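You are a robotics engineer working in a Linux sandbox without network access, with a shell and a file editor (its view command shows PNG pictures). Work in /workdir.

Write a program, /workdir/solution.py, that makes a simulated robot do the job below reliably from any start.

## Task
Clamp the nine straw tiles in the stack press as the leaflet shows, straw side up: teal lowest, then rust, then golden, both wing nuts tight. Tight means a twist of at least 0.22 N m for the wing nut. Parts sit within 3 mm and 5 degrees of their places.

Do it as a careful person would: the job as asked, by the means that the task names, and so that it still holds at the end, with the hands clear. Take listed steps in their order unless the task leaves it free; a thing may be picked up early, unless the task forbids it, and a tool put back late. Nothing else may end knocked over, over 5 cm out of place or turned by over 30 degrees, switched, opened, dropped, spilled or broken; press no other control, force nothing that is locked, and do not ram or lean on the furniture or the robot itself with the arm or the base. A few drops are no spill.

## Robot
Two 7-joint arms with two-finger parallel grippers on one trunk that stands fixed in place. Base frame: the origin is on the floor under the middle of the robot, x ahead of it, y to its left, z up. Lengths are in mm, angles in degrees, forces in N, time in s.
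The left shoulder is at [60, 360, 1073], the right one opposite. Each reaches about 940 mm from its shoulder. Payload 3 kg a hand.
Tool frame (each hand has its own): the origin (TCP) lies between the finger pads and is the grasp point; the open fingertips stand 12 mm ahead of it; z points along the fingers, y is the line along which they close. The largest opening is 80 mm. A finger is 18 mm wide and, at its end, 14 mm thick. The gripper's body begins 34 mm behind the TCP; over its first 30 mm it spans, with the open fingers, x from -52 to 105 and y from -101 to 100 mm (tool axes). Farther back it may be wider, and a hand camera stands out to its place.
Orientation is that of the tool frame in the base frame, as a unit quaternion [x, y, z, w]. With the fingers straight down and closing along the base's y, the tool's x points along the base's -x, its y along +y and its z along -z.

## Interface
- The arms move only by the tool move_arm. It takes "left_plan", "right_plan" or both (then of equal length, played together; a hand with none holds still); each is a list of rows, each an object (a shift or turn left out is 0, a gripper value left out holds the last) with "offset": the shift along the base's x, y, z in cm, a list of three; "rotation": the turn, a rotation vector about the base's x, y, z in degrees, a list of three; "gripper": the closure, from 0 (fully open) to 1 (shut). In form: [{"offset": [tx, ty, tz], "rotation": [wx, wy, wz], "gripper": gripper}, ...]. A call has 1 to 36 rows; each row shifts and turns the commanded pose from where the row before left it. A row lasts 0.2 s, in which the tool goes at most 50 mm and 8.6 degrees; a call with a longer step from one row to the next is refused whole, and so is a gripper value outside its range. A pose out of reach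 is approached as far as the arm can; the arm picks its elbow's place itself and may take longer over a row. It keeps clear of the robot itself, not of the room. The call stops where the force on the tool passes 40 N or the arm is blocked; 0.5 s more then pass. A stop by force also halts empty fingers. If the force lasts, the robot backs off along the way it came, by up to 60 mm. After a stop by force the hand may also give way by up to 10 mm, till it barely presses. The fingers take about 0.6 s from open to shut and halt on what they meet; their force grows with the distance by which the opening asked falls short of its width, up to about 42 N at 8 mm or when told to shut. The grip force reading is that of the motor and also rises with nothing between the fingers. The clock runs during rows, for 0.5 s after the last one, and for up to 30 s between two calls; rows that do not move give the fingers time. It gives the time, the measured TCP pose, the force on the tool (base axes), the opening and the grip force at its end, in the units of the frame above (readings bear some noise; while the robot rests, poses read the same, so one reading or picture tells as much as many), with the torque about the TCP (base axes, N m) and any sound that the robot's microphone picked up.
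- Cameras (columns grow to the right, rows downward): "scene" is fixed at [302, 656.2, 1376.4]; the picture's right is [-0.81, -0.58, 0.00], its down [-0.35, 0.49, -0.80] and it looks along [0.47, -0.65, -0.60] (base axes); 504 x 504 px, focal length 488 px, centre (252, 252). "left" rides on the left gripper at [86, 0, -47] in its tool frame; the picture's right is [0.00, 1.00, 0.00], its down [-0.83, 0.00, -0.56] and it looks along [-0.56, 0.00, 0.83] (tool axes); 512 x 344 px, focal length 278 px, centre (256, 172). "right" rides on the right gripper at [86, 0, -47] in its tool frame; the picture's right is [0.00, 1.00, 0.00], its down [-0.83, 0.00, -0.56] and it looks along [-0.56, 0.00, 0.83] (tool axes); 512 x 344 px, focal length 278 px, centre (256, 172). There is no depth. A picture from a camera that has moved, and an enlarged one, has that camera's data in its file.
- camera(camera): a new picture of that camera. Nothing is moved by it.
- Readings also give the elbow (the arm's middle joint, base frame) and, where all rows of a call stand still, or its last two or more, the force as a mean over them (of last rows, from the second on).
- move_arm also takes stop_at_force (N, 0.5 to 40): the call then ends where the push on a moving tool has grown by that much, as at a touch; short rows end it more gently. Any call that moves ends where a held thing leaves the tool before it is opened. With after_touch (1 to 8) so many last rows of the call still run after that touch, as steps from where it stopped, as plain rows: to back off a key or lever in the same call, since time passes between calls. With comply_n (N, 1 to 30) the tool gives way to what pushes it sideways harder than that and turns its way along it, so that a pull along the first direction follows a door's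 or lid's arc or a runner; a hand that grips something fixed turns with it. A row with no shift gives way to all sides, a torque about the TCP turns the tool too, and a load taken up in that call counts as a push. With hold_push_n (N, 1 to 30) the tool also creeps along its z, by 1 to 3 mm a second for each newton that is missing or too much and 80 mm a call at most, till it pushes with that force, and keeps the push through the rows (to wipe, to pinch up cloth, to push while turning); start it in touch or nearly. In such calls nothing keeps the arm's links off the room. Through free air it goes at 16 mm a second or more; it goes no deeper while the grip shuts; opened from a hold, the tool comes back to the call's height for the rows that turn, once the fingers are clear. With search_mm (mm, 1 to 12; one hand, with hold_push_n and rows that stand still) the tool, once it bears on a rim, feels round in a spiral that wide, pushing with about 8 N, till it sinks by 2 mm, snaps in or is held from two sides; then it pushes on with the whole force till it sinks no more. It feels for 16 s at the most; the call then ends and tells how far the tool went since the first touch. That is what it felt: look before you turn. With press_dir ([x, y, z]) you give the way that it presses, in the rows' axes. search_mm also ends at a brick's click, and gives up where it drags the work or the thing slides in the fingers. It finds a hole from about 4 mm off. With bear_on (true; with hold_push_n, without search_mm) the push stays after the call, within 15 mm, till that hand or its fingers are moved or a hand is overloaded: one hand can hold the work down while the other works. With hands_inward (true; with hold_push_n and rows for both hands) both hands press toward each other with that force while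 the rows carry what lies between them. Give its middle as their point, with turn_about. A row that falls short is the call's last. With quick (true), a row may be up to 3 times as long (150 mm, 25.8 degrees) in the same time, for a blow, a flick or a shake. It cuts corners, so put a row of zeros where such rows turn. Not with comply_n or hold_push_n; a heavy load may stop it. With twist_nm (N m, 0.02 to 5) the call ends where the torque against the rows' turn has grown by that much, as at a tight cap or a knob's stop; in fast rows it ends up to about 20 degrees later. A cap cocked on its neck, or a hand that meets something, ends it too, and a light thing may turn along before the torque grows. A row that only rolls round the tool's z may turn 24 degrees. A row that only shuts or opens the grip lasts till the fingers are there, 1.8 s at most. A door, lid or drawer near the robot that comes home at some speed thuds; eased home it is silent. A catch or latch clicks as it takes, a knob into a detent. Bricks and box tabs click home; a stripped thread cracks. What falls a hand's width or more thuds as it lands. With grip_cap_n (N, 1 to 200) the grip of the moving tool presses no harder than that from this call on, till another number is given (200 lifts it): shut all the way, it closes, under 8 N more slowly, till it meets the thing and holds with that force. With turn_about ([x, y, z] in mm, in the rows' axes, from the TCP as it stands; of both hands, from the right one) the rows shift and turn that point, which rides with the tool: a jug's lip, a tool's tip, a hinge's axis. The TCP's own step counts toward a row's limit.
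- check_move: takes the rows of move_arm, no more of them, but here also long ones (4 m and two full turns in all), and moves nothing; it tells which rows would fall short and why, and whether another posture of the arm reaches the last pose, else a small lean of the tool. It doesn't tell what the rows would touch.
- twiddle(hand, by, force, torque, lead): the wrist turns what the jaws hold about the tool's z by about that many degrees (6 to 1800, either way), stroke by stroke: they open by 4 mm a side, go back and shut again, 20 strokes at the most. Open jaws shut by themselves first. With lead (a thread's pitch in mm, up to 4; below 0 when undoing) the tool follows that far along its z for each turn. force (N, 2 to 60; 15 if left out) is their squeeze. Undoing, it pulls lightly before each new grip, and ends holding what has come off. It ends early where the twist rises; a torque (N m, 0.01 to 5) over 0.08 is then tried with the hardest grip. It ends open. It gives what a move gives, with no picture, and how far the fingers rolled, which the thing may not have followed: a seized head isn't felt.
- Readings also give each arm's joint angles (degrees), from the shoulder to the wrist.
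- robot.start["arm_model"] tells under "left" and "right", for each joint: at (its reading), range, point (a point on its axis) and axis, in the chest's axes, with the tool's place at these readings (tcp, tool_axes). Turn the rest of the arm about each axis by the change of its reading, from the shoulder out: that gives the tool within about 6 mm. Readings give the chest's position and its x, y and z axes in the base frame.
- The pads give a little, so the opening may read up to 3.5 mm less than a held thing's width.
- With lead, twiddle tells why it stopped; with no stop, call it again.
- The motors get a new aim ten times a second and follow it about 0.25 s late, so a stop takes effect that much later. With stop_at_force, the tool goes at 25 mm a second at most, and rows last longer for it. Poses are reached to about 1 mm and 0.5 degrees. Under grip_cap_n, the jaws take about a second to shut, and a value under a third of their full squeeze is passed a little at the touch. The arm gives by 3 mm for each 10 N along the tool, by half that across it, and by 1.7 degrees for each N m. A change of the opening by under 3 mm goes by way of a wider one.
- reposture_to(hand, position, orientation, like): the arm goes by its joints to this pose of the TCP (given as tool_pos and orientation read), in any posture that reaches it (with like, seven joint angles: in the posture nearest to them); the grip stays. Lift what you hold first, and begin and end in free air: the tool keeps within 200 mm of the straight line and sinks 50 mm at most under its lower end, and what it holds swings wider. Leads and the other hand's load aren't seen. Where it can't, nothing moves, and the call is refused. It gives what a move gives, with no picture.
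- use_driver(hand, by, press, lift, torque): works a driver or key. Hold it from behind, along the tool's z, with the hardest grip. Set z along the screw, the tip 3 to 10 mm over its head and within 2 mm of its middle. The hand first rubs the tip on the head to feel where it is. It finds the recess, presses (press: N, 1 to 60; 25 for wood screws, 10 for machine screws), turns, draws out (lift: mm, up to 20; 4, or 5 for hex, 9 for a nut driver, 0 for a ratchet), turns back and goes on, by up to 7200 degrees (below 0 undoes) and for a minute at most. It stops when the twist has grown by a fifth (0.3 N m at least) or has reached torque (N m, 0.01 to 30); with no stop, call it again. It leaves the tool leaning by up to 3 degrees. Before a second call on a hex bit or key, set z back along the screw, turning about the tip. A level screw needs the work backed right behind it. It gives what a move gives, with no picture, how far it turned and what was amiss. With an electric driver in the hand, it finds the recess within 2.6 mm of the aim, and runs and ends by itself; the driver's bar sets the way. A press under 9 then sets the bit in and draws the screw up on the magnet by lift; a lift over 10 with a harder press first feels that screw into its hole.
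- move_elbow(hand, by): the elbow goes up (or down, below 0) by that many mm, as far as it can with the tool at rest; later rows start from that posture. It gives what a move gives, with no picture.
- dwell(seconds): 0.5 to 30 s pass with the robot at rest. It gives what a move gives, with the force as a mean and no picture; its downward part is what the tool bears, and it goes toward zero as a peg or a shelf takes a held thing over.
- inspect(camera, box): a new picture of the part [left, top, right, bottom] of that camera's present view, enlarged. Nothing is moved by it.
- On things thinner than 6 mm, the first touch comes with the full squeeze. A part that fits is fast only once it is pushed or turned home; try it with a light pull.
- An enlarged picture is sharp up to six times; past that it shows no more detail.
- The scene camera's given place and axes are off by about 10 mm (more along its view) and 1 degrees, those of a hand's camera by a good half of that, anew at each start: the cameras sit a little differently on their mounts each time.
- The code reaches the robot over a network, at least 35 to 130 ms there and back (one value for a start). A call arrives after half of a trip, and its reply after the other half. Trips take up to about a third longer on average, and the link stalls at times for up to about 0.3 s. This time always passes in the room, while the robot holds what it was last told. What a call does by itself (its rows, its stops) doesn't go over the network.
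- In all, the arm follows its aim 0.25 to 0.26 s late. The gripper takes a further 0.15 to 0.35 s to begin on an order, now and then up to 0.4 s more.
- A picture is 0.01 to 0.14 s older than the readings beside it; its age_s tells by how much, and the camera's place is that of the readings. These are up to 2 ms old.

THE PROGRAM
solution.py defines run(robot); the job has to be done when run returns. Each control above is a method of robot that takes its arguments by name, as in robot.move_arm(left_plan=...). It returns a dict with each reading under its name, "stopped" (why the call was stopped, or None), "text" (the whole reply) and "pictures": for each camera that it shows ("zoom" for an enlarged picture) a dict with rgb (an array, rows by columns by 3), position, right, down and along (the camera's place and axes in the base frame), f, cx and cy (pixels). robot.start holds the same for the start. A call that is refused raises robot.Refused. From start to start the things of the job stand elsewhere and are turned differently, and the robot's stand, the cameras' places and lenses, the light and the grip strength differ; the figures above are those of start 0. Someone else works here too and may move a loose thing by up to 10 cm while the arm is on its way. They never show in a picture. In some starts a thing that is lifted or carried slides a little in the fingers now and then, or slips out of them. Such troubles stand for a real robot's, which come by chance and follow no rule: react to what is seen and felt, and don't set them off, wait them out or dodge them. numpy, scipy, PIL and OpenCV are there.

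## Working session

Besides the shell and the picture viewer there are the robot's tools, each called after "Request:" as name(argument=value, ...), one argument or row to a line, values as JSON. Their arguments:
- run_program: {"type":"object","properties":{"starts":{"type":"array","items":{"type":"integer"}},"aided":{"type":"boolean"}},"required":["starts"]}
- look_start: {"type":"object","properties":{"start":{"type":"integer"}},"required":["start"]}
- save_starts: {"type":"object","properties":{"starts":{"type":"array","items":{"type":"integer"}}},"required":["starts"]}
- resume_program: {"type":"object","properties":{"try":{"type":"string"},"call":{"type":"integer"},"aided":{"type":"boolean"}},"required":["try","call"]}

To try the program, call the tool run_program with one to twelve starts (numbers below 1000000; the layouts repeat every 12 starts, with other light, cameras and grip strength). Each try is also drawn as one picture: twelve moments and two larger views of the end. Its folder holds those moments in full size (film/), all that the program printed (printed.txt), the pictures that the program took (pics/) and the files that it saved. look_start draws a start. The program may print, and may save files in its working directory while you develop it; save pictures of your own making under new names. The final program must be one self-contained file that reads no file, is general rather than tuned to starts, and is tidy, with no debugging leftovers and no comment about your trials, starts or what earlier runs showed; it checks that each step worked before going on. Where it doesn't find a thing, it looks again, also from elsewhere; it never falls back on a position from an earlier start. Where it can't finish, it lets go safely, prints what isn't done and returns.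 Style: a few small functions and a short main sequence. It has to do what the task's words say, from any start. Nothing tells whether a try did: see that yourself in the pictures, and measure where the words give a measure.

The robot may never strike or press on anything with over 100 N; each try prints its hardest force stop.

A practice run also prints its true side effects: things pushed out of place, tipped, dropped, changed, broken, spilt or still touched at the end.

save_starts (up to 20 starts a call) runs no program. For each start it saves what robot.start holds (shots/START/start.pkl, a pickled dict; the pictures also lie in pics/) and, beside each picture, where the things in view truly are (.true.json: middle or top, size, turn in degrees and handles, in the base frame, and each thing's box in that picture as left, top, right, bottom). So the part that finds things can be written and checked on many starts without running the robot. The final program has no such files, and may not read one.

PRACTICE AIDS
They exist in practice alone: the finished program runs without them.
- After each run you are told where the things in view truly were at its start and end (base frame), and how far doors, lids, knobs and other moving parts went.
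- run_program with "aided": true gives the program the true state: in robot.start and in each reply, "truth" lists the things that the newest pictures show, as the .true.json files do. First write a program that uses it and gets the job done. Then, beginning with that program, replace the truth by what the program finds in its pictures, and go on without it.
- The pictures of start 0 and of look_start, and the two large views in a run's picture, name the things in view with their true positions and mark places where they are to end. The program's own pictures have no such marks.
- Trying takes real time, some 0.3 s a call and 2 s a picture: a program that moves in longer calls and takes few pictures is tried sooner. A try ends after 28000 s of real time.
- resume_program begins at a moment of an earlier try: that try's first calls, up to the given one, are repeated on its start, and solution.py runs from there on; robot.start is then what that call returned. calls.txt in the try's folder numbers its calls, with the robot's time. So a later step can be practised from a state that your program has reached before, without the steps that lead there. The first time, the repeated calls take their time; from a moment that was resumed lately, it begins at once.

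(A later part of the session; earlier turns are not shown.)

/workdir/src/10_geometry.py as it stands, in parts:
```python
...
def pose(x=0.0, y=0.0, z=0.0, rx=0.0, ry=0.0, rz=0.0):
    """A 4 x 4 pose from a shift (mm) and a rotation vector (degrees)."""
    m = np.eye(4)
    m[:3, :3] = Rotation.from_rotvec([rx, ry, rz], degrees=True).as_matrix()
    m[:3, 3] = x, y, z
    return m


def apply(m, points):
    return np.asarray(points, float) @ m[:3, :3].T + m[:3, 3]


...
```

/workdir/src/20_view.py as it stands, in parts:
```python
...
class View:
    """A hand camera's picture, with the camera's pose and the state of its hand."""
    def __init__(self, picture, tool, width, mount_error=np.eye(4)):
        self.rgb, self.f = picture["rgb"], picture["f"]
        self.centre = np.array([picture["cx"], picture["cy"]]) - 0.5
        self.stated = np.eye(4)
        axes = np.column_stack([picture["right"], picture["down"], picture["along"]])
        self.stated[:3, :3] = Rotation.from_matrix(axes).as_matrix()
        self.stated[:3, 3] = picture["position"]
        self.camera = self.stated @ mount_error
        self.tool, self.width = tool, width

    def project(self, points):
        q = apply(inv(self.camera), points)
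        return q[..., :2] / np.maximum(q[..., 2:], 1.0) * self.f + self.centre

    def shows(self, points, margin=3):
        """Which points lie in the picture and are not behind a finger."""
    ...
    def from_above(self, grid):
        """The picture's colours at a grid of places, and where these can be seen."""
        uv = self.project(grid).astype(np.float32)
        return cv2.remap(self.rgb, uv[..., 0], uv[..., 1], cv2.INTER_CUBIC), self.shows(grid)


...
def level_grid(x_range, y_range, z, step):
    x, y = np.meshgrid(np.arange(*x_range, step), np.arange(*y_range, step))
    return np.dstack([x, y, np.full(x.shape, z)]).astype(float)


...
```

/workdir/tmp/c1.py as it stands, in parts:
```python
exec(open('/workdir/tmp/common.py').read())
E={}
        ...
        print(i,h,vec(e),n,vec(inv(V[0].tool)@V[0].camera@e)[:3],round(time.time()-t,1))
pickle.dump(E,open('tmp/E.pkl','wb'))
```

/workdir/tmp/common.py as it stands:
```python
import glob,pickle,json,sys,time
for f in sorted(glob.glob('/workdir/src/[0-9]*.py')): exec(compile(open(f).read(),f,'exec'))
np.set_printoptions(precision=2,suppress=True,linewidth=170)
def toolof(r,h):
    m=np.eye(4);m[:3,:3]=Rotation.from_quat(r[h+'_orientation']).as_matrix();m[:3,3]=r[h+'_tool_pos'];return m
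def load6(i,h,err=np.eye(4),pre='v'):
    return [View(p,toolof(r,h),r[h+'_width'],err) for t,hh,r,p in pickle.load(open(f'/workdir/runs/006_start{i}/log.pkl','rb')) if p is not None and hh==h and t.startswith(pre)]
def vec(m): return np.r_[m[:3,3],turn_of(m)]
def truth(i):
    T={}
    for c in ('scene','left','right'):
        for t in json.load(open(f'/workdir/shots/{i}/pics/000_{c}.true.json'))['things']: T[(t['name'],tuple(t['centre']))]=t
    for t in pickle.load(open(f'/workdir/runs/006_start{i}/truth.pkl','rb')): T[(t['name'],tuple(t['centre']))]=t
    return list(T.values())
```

```bash
cd /workdir; cat > src/30_edges.py <<'E'


# ---------------------------------------------------------------- fitting outlines
# An outline is an array of edge samples: point, direction and the normals of the two faces that meet there.

def prism(corners, low, high, spacing=3.0, rims=(0, 1), uprights=True):
    """Edges of an upright prism over counter-clockwise corners; rims: 0 is the lower one, 1 the upper."""
    corners, rows = np.array(corners, float), []
    sides = np.roll(corners, -1, 0) - corners
    normals = sides[:, ::-1] * [1, -1] / norm(sides, axis=1, keepdims=True)
    for k, (start, side, normal) in enumerate(zip(corners, sides, normals)):
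        count = max(1, round(norm(side) / spacing))
        for place in start + np.outer((np.arange(count) + 0.5) / count, side):
            rows += [[(*place, (low, high)[rim]), (*side / norm(side), 0), (*normal, 0), (0, 0, 2 * rim - 1)]
                     for rim in rims]
        if uprights:
            rows += [[(*start, z), (0, 0, 1), (*normal, 0), (*normals[k - 1], 0)]
                     for z in np.arange(low + 2, high - 1, spacing)]
    return np.array(rows)


def rectangle(length, width, x=0.0):
    return np.array([(-1, -1), (1, -1), (1, 1), (-1, 1)]) * [length / 2, width / 2] + [x, 0]


def circle(diameter, x=0.0, count=24):
    angles = np.arange(count) * 2 * np.pi / count
    return np.column_stack([np.cos(angles), np.sin(angles)]) * diameter / 2 / np.cos(np.pi / count) + [x, 0]


def rim(corners, z, spacing=3.0):
    return prism(corners, z, z, spacing, rims=(1,), uprights=False)


def moved(outline, m):
    outline = outline @ m[:3, :3].T
    outline[:, 0] += m[:3, 3]
    return outline


def edge_profiles(view, outline, at, reach):
    """Edge strength across the visible samples (out to reach, mm), and how a change of pose shifts each."""
    points, directions, face_a, face_b = moved(outline, at).transpose(1, 0, 2)
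    sight = view.camera[:3, 3] - points
    facing = np.maximum((sight * face_a).sum(1), (sight * face_b).sum(1)) > 0.03 * norm(sight, axis=1)
    keep = facing & view.shows(points)
    points, across = points[keep], np.cross(sight[keep], directions[keep])
    across /= norm(across, axis=1, keepdims=True)
    local = across @ at[:3, :3]
    shifts = np.hstack([local, np.radians(np.cross(outline[keep, 0], local))])
    if not keep.any():
        return np.zeros((0, STEPS.size)), shifts
    line = points[:, None] + across[:, None] * (reach * STEPS)[:, None]
    colours = 0
    for along in (-0.7, 0, 0.7):
        uv = view.project(line + along * directions[keep][:, None]).astype(np.float32)
        colours += cv2.remap(view.shades, uv[..., 0], uv[..., 1], cv2.INTER_LINEAR, borderMode=cv2.BORDER_REPLICATE)
    pixel = np.median(norm(sight[keep], axis=1)) / view.f
    blur = max(0.6, 0.6 * pixel / (reach * (STEPS[1] - STEPS[0])))
    strength = norm(gaussian_filter1d(colours / 3, blur, axis=1, order=1, mode="nearest"), axis=2) * blur
    return strength / (strength.max(1, keepdims=True) + 0.02), shifts


STEPS = np.linspace(-1, 1, 41)


def fit(outline, guess, views, spread, reach):
    """Move the outline from its guess onto the pictures' edges.

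    spread: how far off the guess may be, per axis of the part (mm, degrees); reach: the same for an edge (mm).
    Gives the pose and the share of samples that lie on an edge."""
    spread, change, share = np.array(spread, float), np.zeros(6), 0.0
    pixel = min(norm(view.camera[:3, 3] - guess[:3, 3]) / view.f for view in views)
    finest = max(1.2, 3 * pixel)
    trials = np.random.default_rng(0).uniform(-1, 1, (2500, 6)) * spread
    for stage, span in enumerate([reach, max(finest, reach / 2), max(finest, reach / 4), finest, finest]):
        found = [edge_profiles(view, outline, guess @ pose(*change), span) for view in views]
        strength, shifts = (np.vstack(part) for part in zip(*found))
        if len(shifts) < 10:
            return guess, 0.0
        step, rows = np.zeros(6), np.arange(len(shifts))
        if stage < 2:
            tried = trials / 3 ** stage
            wide = np.pad(gaussian_filter1d(strength, 1.5, axis=1), ((0, 0), (1, 1)))
            cells = np.clip(np.rint(tried @ shifts.T / span * 20) + 21, 0, 42).astype(int)
            step = tried[wide[rows, cells].sum(1).argmax()]
        window = np.exp(-0.5 * ((STEPS - (shifts @ step)[:, None] / span) / (0.25 if stage < 2 else 0.5)) ** 2)
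        peak = (strength * window)[:, 1:-1].argmax(1) + 1
        before, top, after = (strength[rows, peak + k] for k in (-1, 0, 1))
        nudge = np.clip((after - before) / np.maximum(2 * (2 * top - before - after), 1e-6), -1.5, 1.5)
        offsets = (STEPS[peak] + nudge / 20) * span
        for _ in range(6):
            misses = (offsets - shifts @ step) / (span / 6)
            weights = top ** 2 / (1 + misses ** 2) / (span / 3) ** 2
            prior = 1 / spread ** 2
            step = np.linalg.solve(shifts.T * weights @ shifts + np.diag(prior),
                                   shifts.T * weights @ offsets - prior * change)
        change = change + step
        share = np.mean((abs(misses) < 2) & (top > 0.4))
    return guess @ pose(*change), share
E
python3 - <<'E'
s=open('/workdir/src/20_view.py').read()
s=s.replace('''        self.centre = np''','''        self.shades = np.log(self.rgb.astype(np.float32) + 40)
        self.centre = np''')
open('/workdir/src/20_view.py','w').write(s)
E
cat >> tmp/common.py <<'E'
def draw(view,outline,at,img=None,col=(255,0,255),sc=1):
    img=cv2.resize(view.rgb,None,fx=sc,fy=sc,interpolation=cv2.INTER_CUBIC) if img is None else img
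    P,D,A,B=moved(outline,at).transpose(1,0,2);s=view.camera[:3,3]-P
    k=(np.maximum((s*A).sum(1),(s*B).sum(1))>0)&view.shows(P)
    for u,v in (view.project(P[k])+.5)*sc-.5: cv2.circle(img,(int(u*16),int(v*16)),12,col,-1,cv2.LINE_AA,4)
    return img
def save(ims,n=3,name='/workdir/tmp/s.png'):
    H=max(i.shape[0] for i in ims);W=max(i.shape[1] for i in ims)
    ims=[cv2.copyMakeBorder(i,0,H-i.shape[0],0,W-i.shape[1],0) for i in ims]
    while len(ims)%n: ims.append(np.zeros((H,W,3),np.uint8))
    cv2.imwrite(name,np.vstack([np.hstack(ims[i:i+n]) for i in range(0,len(ims),n)])[...,::-1])
E
cat > tmp/c2.py <<'E'
exec(open('/workdir/tmp/common.py').read())
E=pickle.load(open('tmp/E.pkl','rb'))
B=np.vstack([rim(rectangle(180,56),22)]+[rim(rectangle(50,50,x)[::-1],22) for x in (-60,0,60)])
G=[]
for i in range(12):
    t=[t for t in truth(i) if 'iron' in t['name']][0]
    g=pose(*t['centre'][:2],740,rz=t['yaw'])
    for h in ('left','right'):
        V=load6(i,h,E[i,h])
        p,q=fit(B,g,V,[2,2,2,.5,.5,1],5)
        per=np.array([vec(inv(p)@fit(B,p,[v],[2,2,.01,.01,.01,1],2)[0])[[0,1,5]] for v in V])
        print(i,h[0],vec(inv(g)@p),round(q,2),abs(per).max(0))
        for v in V:
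            S,J=edge_profiles(v,B,p,2.5)
            P,D,A,Bn=moved(B,p).transpose(1,0,2);s=v.camera[:3,3]-P;k=v.shows(P)
            s=s[k]/norm(s[k],axis=1,keepdims=True)
            off=STEPS[S.argmax(1)]*2.5/(J[:,:2]*B[k,2,:2]).sum(1)
            G.append(np.c_[B[k,0,:2],B[k,2,:2],(s*A[k]).sum(1)/s[:,2],off])
G=np.vstack(G)
for name,m in [('side out',(abs(G[:,1])==28)),('side in',(abs(G[:,1])==25)),('end out',abs(G[:,0])==90),('end in',abs(G[:,0])==85),('div35',abs(G[:,0])==35),('div25',abs(G[:,0])==25)]:
    print(name,[np.percentile(G[m&(G[:,4]>a)&(G[:,4]<b),5],[25,50,75]).round(2).tolist() for a,b in ((-2,-.6),(-.6,-.1),(-.1,.1),(.1,.6),(.6,2))])
E
python3 tmp/c2.py
```

```text
0 l [-0.24 -0.34  0.33 -0.16  0.09 -0.27] 0.98 [0.28 0.14 0.18]
0 r [-0.26  0.24  2.12 -0.31 -0.02 -0.53] 0.97 [0.31 0.22 0.15]
1 l [-0.48 -0.66  0.24 -0.19  0.17  0.1 ] 0.93 [0.54 0.45 0.4 ]
1 r [-0.76 -0.34  2.25 -0.02 -0.19  0.19] 0.98 [0.27 0.22 0.13]
2 l [ 0.74  0.13  0.3  -0.26  0.09 -0.01] 0.97 [0.27 0.33 0.12]
2 r [-0.05 -0.09  1.77 -0.07 -0.14  0.1 ] 0.98 [0.17 0.21 0.1 ]
3 l [-0.64 -1.62  0.49 -0.46  0.39  0.1 ] 0.96 [0.85 0.28 0.25]
3 r [-0.61 -1.1   2.41 -0.09 -0.06 -0.21] 0.99 [0.28 0.23 0.15]
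4 l [ 0.34  0.21 -0.31 -0.15  0.22 -0.03] 0.95 [0.57 0.44 0.27]
4 r [-0.18 -0.84  2.71 -0.78 -0.04 -0.02] 0.91 [0.88 0.36 0.08]
5 l [ 0.73 -0.02  0.4  -0.03  0.29 -0.02] 0.99 [0.39 0.34 0.2 ]
5 r [ 0.05 -0.15  1.84  0.02  0.12 -0.01] 0.99 [0.17 0.14 0.14]
6 l [-0.37 -1.01  0.94 -0.24  0.15 -0.14] 0.94 [0.32 0.21 0.21]
6 r [-0.51 -0.64  2.07 -0.16 -0.18 -0.18] 0.99 [0.23 0.25 0.2 ]
7 l [ 0.36 -0.04  0.58 -0.23 -0.05  0.55] 0.97 [0.98 0.23 0.21]
7 r [ 0.29 -0.11  1.76 -0.14 -0.23  0.45] 0.96 [0.3  0.26 0.09]
8 l [-0.07  0.25  1.08  0.14  0.24  0.06] 0.98 [0.4  0.31 0.21]
8 r [ 0.05  0.09  1.54  0.01 -0.11  0.18] 0.99 [0.5  0.47 0.16]
9 l [ 0.11  0.98 -0.82  0.47  0.05 -0.29] 0.98 [0.24 0.45 0.2 ]
9 r [-0.2   0.23  2.75 -0.38 -0.08 -0.3 ] 0.96 [0.21 0.39 0.08]
10 l [ 0.54  1.17  0.4  -0.19  0.08  0.02] 0.95 [0.22 0.44 0.09]
10 r [ 0.39  0.53  2.72 -0.43 -0.12  0.08] 0.9 [0.24 0.18 0.1 ]
11 l [-0.54  0.42  0.49 -0.29  0.02  0.44] 0.96 [0.22 0.38 0.13]
11 r [-0.48 -0.31  2.31 -0.11 -0.17  0.41] 0.99 [0.21 0.46 0.12]
side out [[-2.62, 0.15, 0.63], [-0.51, -0.13, 0.14], [-0.25, -0.13, 0.13], [-0.25, 0.0, 0.15], [-0.2, 0.15, 0.41]]
side in [[-3.12, -2.84, 0.15], [-0.29, 0.13, 0.51], [0.0, 0.13, 0.25], [-0.13, 0.14, 0.39], [-0.0, 0.32, 0.77]]
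end out [[-0.81, -0.16, 0.18], [-0.64, -0.27, 0.0], [-0.5, -0.25, 0.0], [-0.77, -0.56, -0.38], [-0.92, -0.45, -0.29]]
end in [[-0.15, 0.31, 0.74], [-0.14, 0.0, 0.28], [0.13, 0.25, 0.5], [-0.13, 0.13, 0.5], [-0.23, -0.0, 0.61]]
div35 [[0.15, 0.45, 0.79], [0.26, 0.43, 0.68], [-0.13, 0.38, 0.75], [0.14, 0.4, 0.65], [0.0, 0.17, 0.44]]
div25 [[0.29, 0.47, 0.65], [0.13, 0.26, 0.51], [0.13, 0.25, 0.53], [-0.0, 0.26, 0.57], [0.0, 0.19, 0.46]]
```

```bash
cd /workdir; cat > tmp/c3.py <<'E'
exec(open('/workdir/tmp/common.py').read())
E=pickle.load(open('tmp/E.pkl','rb'))
B=np.vstack([rim(rectangle(179.2,56),22)]+[rim(rectangle(49.5,49.7,x)[::-1],22) for x in (-60,0,60)])
def corr(v,p):
    S,J=edge_profiles(v,B,p,2.0)
    P,D,A,Bn=moved(B,p).transpose(1,0,2);s=v.camera[:3,3]-P;k=v.shows(P)&((s*Bn).sum(1)>.03*norm(s,axis=1))
    ac=np.cross(s[k],D[k]);ac/=norm(ac,axis=1,keepdims=True)
    w=np.exp(STEPS*0);S2=np.maximum(S-.7*S.max(1,keepdims=True),0);off=(S2*STEPS).sum(1)/S2.sum(1)*2
    return B[k,0],B[k,1],v.project(P[k]+ac*off[:,None])
R={}
for i in range(12):
    t=[t for t in truth(i) if 'iron' in t['name']][0]
    g=pose(*t['centre'][:2],740,rz=t['yaw'])
    for h in ('left','right'):
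        V=load6(i,h,E[i,h])
        p,q=fit(B,g,V,[2,2,2,.5,.5,1],5)
        C=[corr(v,fit(B,p,[v],[1,1,1,.3,.3,.5],2)[0]) for v in V]
        def res(x,split=False):
            out=[]
            for v,(P,D,uv) in zip(V,C):
                m=inv(v.stated@pose(*x[:6]))@g@pose(x[6],x[7],x[8],0,0,x[9])
                n=np.cross(apply(m,P),D@m[:3,:3].T);n/=norm(n[:,:2],axis=1,keepdims=True)
                r=(uv-v.centre)/v.f
                if len(x)>10: r=r*(1+x[10]/100+x[11]/100*(r**2).sum(1,keepdims=True))
                out.append(((r*n[:,:2]).sum(1)+n[:,2])*v.f)
            return out if split else np.concatenate(out)
        x=least_squares(res,np.r_[vec(E[i,h]),0,0,0,0],loss='cauchy',f_scale=.5).x
        y=least_squares(res,np.r_[x,0,0],loss='cauchy',f_scale=.5).x
        print(i,h[0],x[:6]-vec(E[i,h]),x[6:],np.median(abs(res(x))).round(2),'|',y[6:],np.median(abs(res(y))).round(2))
E
python3 tmp/c3.py
```

```text
0 l [-0.26 -0.1   0.07  0.02  0.03  0.05] [-0.23 -0.4   0.11 -0.36] 0.21 | [-0.23 -0.39  0.09 -0.37 -0.42 -0.23] 0.2
0 r [-0.48 -0.74  0.29 -0.1   0.09 -0.12] [-0.26  0.28  1.71 -0.39] 0.21 | [-0.25  0.31  1.65 -0.36 -1.11 -0.24] 0.2
1 l [-0.71  0.48 -0.46  0.15  0.11  0.02] [-0.51 -0.63  0.36  0.11] 0.37 | [-0.53 -0.6   0.37  0.07 -1.58 -0.32] 0.37
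1 r [-0.59  0.17 -0.07  0.03  0.13 -0.18] [-0.83 -0.57  2.57  0.43] 0.27 | [-0.82 -0.54  2.53  0.44 -1.26  0.34] 0.26
2 l [-0.65 -0.74 -0.04 -0.15  0.12 -0.  ] [0.7  0.16 0.36 0.  ] 0.24 | [ 0.69  0.19  0.3  -0.04 -0.92 -0.39] 0.23
2 r [ 0.24 -0.1  -0.04 -0.03 -0.05 -0.03] [ 0.08 -0.13  1.97  0.15] 0.19 | [ 0.08 -0.12  1.93  0.17 -0.84  0.07] 0.18
3 l [-0.12 -1.34 -0.31 -0.13 -0.   -0.12] [-0.43 -1.37 -0.15 -0.03] 0.22 | [-0.39 -1.37 -0.21 -0.08 -0.73 -0.33] 0.22
3 r [ 0.33 -0.08  0.43  0.02 -0.07  0.1 ] [-0.55 -1.08  2.11 -0.32] 0.21 | [-0.54 -1.07  2.06 -0.31 -0.54  0.26] 0.2
4 l [-0.84  0.4  -0.97  0.11  0.13  0.13] [ 0.46  0.05 -0.35 -0.16] 0.2 | [ 0.46  0.02 -0.3  -0.19 -0.52  0.21] 0.2
4 r [-0.82 -1.24 -0.56 -0.06  0.17 -0.08] [-0.24 -0.33  1.51  0.14] 0.25 | [-0.18 -0.27  1.43  0.15 -1.05 -0.92] 0.24
5 l [-0.37 -0.45 -0.14 -0.07  0.05 -0.15] [0.68 0.11 0.45 0.04] 0.27 | [ 0.69  0.13  0.41  0.02 -0.34 -0.47] 0.27
5 r [ 0.35  0.58  0.17  0.05 -0.07 -0.01] [ 0.29 -0.3   2.5  -0.06] 0.19 | [ 0.3  -0.28  2.4  -0.03 -0.99  0.28] 0.18
6 l [-0.48 -0.07 -0.47  0.04  0.1   0.09] [-0.3  -1.06  0.57 -0.25] 0.2 | [-0.3  -1.07  0.61 -0.27 -0.28  0.23] 0.19
6 r [-0.61 -0.09  0.14  0.03  0.12 -0.05] [-0.54 -0.63  1.84 -0.06] 0.24 | [-0.48 -0.6   1.74 -0.08 -1.33  0.03] 0.22
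7 l [-0.02 -0.48 -0.31 -0.01 -0.02  0.11] [ 0.53 -0.16  0.23  0.44] 0.23 | [ 0.51 -0.16  0.22  0.42 -0.92 -0.33] 0.21
7 r [ 0.24 -0.82  0.35 -0.16 -0.04  0.15] [0.28 0.04 1.53 0.3 ] 0.27 | [ 0.26  0.05  1.46  0.35 -1.06  0.49] 0.26
8 l [-0.63 -0.43 -0.1   0.01  0.09 -0.03] [0.02 0.2  0.5  0.03] 0.24 | [ 0.05  0.2   0.46 -0.02 -1.1  -0.33] 0.22
8 r [ 0.4   0.08 -0.33 -0.05 -0.07 -0.17] [ 0.18 -0.09  2.38  0.31] 0.25 | [ 0.19 -0.07  2.27  0.32 -0.99  0.33] 0.24
9 l [-0.47  0.21  0.63 -0.02  0.05  0.05] [-0.12  0.54 -0.2  -0.29] 0.3 | [-0.11  0.58 -0.24 -0.32 -1.   -0.87] 0.29
9 r [ 0.39 -1.1   0.23 -0.17 -0.08  0.05] [-0.17  0.35  2.35 -0.36] 0.21 | [-0.17  0.36  2.31 -0.35 -0.43 -0.05] 0.2
10 l [ 0.14 -0.01  0.06  0.07 -0.03  0.05] [ 0.6   1.19 -0.17 -0.06] 0.29 | [ 0.58  1.22 -0.23 -0.05 -0.3  -0.82] 0.29
10 r [-0.51 -0.48 -0.25 -0.05  0.1  -0.08] [0.33 0.6  2.39 0.21] 0.3 | [ 0.32  0.61  2.27  0.29 -1.14 -0.35] 0.3
11 l [ 0.26 -0.39 -0.45 -0.03 -0.07  0.14] [-0.47  0.35  0.21  0.25] 0.25 | [-0.48  0.38  0.17  0.24 -0.73 -0.37] 0.24
11 r [-0.11 -0.73  0.73 -0.1   0.03  0.13] [-0.4  -0.16  1.88  0.36] 0.22 | [-0.4  -0.15  1.85  0.38 -0.87 -0.02] 0.22
```

```bash
cd /workdir
cat > tmp/c4.py <<'E'
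exec(open('/workdir/tmp/common.py').read())
E=pickle.load(open('tmp/E.pkl','rb'))
pts={};ims=[]
for i in range(12):
    for h in ('left','right'):
        for v in load6(i,h,E[i,h],'s')+load6(i,h,E[i,h],'v')[:1]:
            g=level_grid((560,960),(-480,480),749,2);c,seen=v.from_above(g)
            L=np.log(c+8.);F=np.dstack([L[...,0]-L[...,1],L[...,2]-L[...,1],L[...,1]])
            med=np.median(F[seen],0);F=F-med
            if h=='left' and len(ims)<24: print(i,np.median(c[seen],0),end='')
            free=seen.copy()
            for t in truth(i):
                q=apply(inv(pose(*t['centre'],rz=t['yaw'])),g);s=np.array(t['size'])/2
                free&=~((abs(q[...,0])<s[0]+15)&(abs(q[...,1])<s[1]+15))
                m=(abs(q[...,0])<s[0]-4)&(abs(q[...,1])<s[1]-4)&seen
                if 'nut' in t['name']: m&=(abs(q[...,0])<7)
                if 'washer' in t['name']: m&=norm(q[...,:2],axis=2)>6
                if 'leaf' in t['name']: m&=q[...,1]<-60
                pts.setdefault(t['name'],[]).append(F[m])
            free&=g[...,0]<900
            pts.setdefault('table',[]).append(F[free][::20])
cols=[(255,0,0),(0,255,255),(255,128,0),(255,0,255),(255,255,0),(128,128,255),(255,255,255),(0,128,255),(0,255,0),(128,255,128),(200,200,200)]
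im=np.zeros((600,1400,3),np.uint8);rng=np.random.default_rng(0)
for k,(n,P) in enumerate(pts.items()):
    P=np.vstack(P);print('\n',n,np.percentile(P,[3,50,97],axis=0).T.round(2).tolist(),end='')
    if 'leaf' in n: continue
    P=P[rng.choice(len(P),2500)]
    cv2.putText(im,n,(5,15+15*k),0,.45,cols[k])
    for a,b,l in P:
        for o,(x,y) in ((0,(a,b)),(700,(a,l*.7))):
            u,v=int(300+x*220),int(300-y*220)
            if 0<=u<700 and 0<=v<600: im[v,u+o]=cols[k]
save([im],1)
E
python3 tmp/c4.py
```

```text
0 [ 93. 113.  85.]0 [ 84. 104.  80.]1 [81. 94. 62.]1 [77. 90. 60.]2 [ 84. 101.  67.]2 [73.  89.  61.5]3 [78. 94. 61.]3 [74. 91. 59.]4 [78. 98. 69.]4 [72. 91. 64.]5 [ 89. 112.  79.]5 [ 81. 103.  73.]6 [ 94. 113.  77.]6 [ 83. 100.  69.]7 [80. 98. 69.]7 [73. 90. 64.]8 [74. 92. 60.]8 [73. 94. 62.]9 [71. 89. 60.]9 [69. 87. 61.]10 [100. 125.  99.]10 [101. 128. 104.]11 [ 86. 111.  84.]11 [ 77. 103.  80.]
 iron press base [[0.09, 0.26, 0.51], [-1.26, 0.25, 0.37], [-1.46, -0.63, 0.07]]
 teal straw tile [[-1.04, -0.65, -0.39], [0.29, 0.35, 0.39], [-0.24, -0.01, 0.22]]
 beaded caul [[0.45, 0.51, 0.59], [-1.49, -0.2, -0.1], [-0.37, 0.15, 0.43]]
 rust straw tile [[0.72, 0.87, 1.12], [-0.93, -0.44, -0.19], [-0.86, -0.29, 0.09]]
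 golden straw tile [[0.35, 0.42, 0.49], [-0.74, -0.32, -0.07], [-0.03, 0.37, 0.69]]
 dark pressure bar [[0.57, 0.65, 0.74], [-0.76, -0.33, -0.14], [-0.76, -0.31, -0.1]]
 thick washer [[0.15, 0.25, 0.29], [0.12, 0.24, 0.3], [-0.62, -0.05, 0.78]]
 wing nut [[0.11, 0.46, 0.69], [-1.77, -1.09, -0.38], [-1.34, -0.26, 0.55]]
 stack press leaflet [[0.24, 0.28, 0.32], [0.11, 0.21, 0.24], [-1.05, 0.69, 0.87]]
 table [[-0.1, -0.02, 0.04], [-0.12, 0.01, 0.06], [-0.31, 0.04, 0.29]]Traceback (most recent call last):
  File "/workdir/tmp/c4.py", line 25, in <module>
    P=np.vstack(P);print('\n',n,np.percentile(P,[3,50,97],axis=0).T.round(2).tolist(),end='')
                                ~~~~~~~~~~~~~^^^^^^^^^^^^^^^^^^^^
    return _quantile_unchecked(
        a, q, axis, out, overwrite_input, method, keepdims, weights)
    return _ureduce(a,
                    func=_quantile_ureduce_func,
    ...<5 lines>...
                    overwrite_input=overwrite_input,
                    method=method)
    r = func(a, **kwargs)
    result = _quantile(arr,
                       quantiles=q,
    ...<2 lines>...
                       out=out,
                       weights=wgt)
    slices_having_nans = np.isnan(arr[-1, ...])
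                                  ~~~^^^^^^^^^
IndexError: index -1 is out of bounds for axis 0 with size 0
```

View /workdir/tmp/s.png

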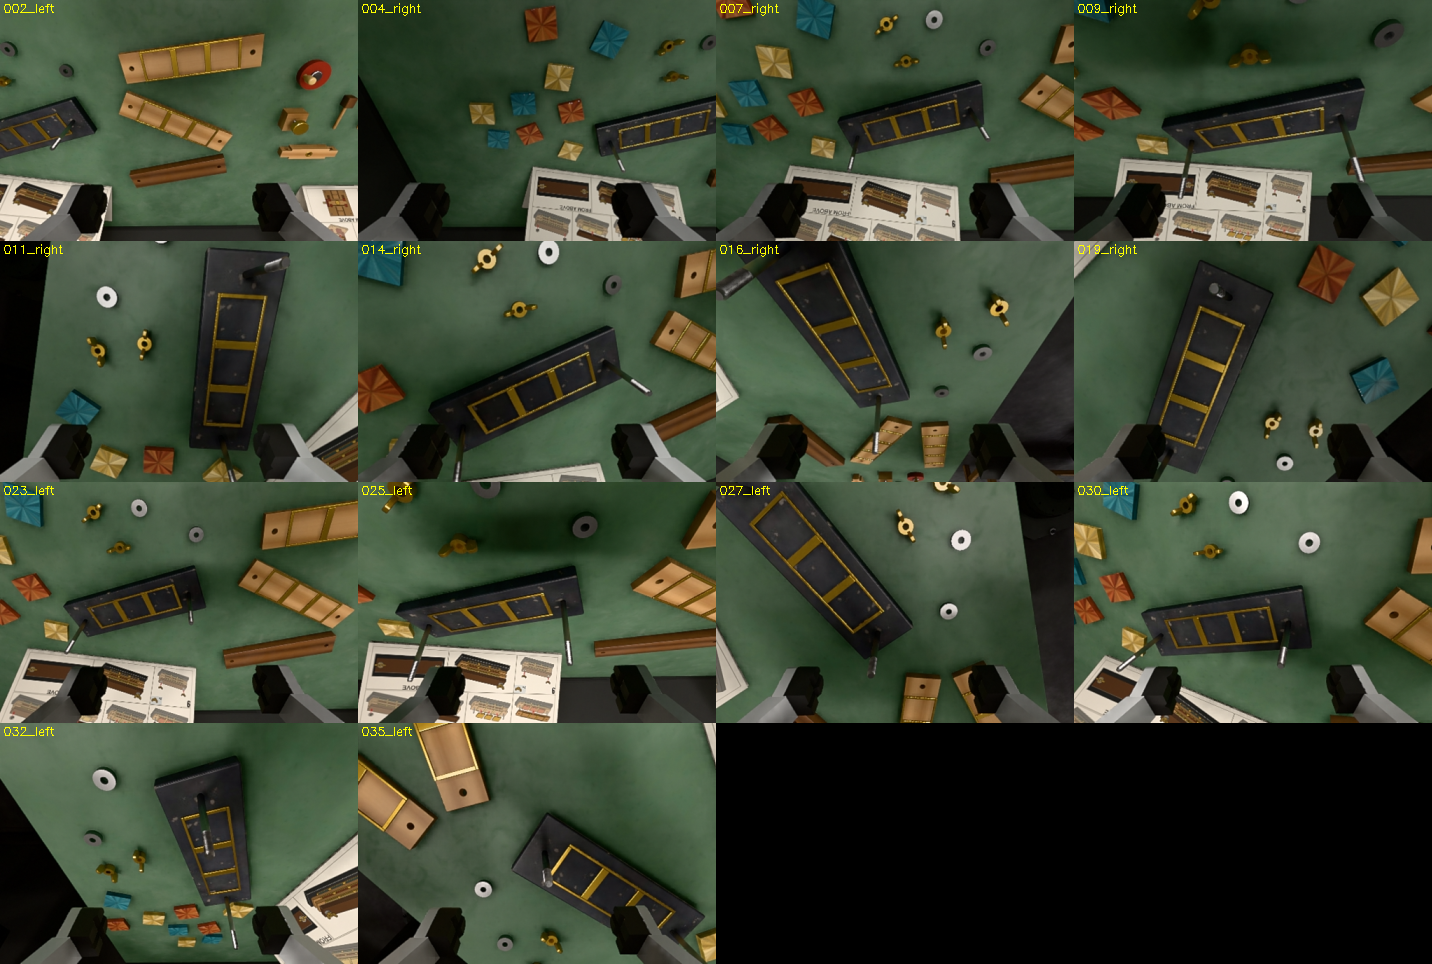

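```bash
cd /workdir
cat > tmp/c5.py <<'E'
exec(open('/workdir/tmp/common.py').read())
E=pickle.load(open('tmp/E.pkl','rb'))
log=[(t,View(p,toolof(r,h),80,E[0,h])) for t,h,r,p in pickle.load(open('runs/005_start0/log.pkl','rb')) if p is not None]
D={}
for t,v in log: D.setdefault(t,[]).append(v)
def rect(v,m,W=26,H=16,s=.1):
    g=apply(m,level_grid((-W,W),(-H,H),0,s));c,_=v.from_above(g);c=np.clip((c/255.)**.7*255,0,255).astype(np.uint8)
    for k in range(-25,26,5):
        col=(255,255,255) if k==0 else (255,255,0)
        for j in range(-15,16,5): cv2.circle(c,(int((k+W)/s),int((j+H)/s)),2,col,-1)
    return c[::-1].copy()
ims=[]
p=pose(627,3,740,rz=-104)
for hz in (9,10,11,12,13):
    O=np.vstack([rim(circle(17),hz),rim(circle(8.4)[::-1],hz)])
    q,sh=fit(O,p,D['nut'],[2,2,2,.01,.01,.01],3);print(hz,vec(inv(p)@q),sh)
ims.append(rect(D['nut'][1],q@pose(z=13)))
ims.append(rect(D['nut'][0],pose(*q[:2,3],740,rz=-104)@pose(0,-2.2,11,rx=90)))
ims.append(rect(D['full_nut'][0],pose(*q[:2,3],740,rz=-104)@pose(0,-2.2,11,rx=90)))
ims.append(rect(D['caulhole'][0],pose(589,235,752,rz=-92)@pose(105)))
ims.append(rect(D['barhole'][0],pose(833,302,758,rz=-91)@pose(110)))
ims.append(rect(D['full_washer'][0],pose(609,70,748)))
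ims.append(rect(D['full_stud'][0],pose(772.2,-116.9,840,rz=-90)@pose(rx=90)))
ims.append(rect(D['stud'][0],pose(772.2,-116.9,835,rz=-90)@pose(rx=90)))
ims.append(rect(D['bead'][0],pose(776,-7,763.5,rz=-92)@pose(30,15)))
save(ims,3)
E
python3 tmp/c5.py
```

```text
9 [-0.06 -0.82  0.94  0.   -0.    0.  ] 0.625
10 [-0.06 -0.83 -0.03  0.   -0.   -0.  ] 0.625
11 [-0.06 -0.84 -1.    0.   -0.   -0.  ] 0.625
12 [-0.06 -0.85 -1.96  0.   -0.   -0.  ] 0.625
13 [-0.09 -1.36  2.63  0.   -0.    0.  ] 0.6875
```

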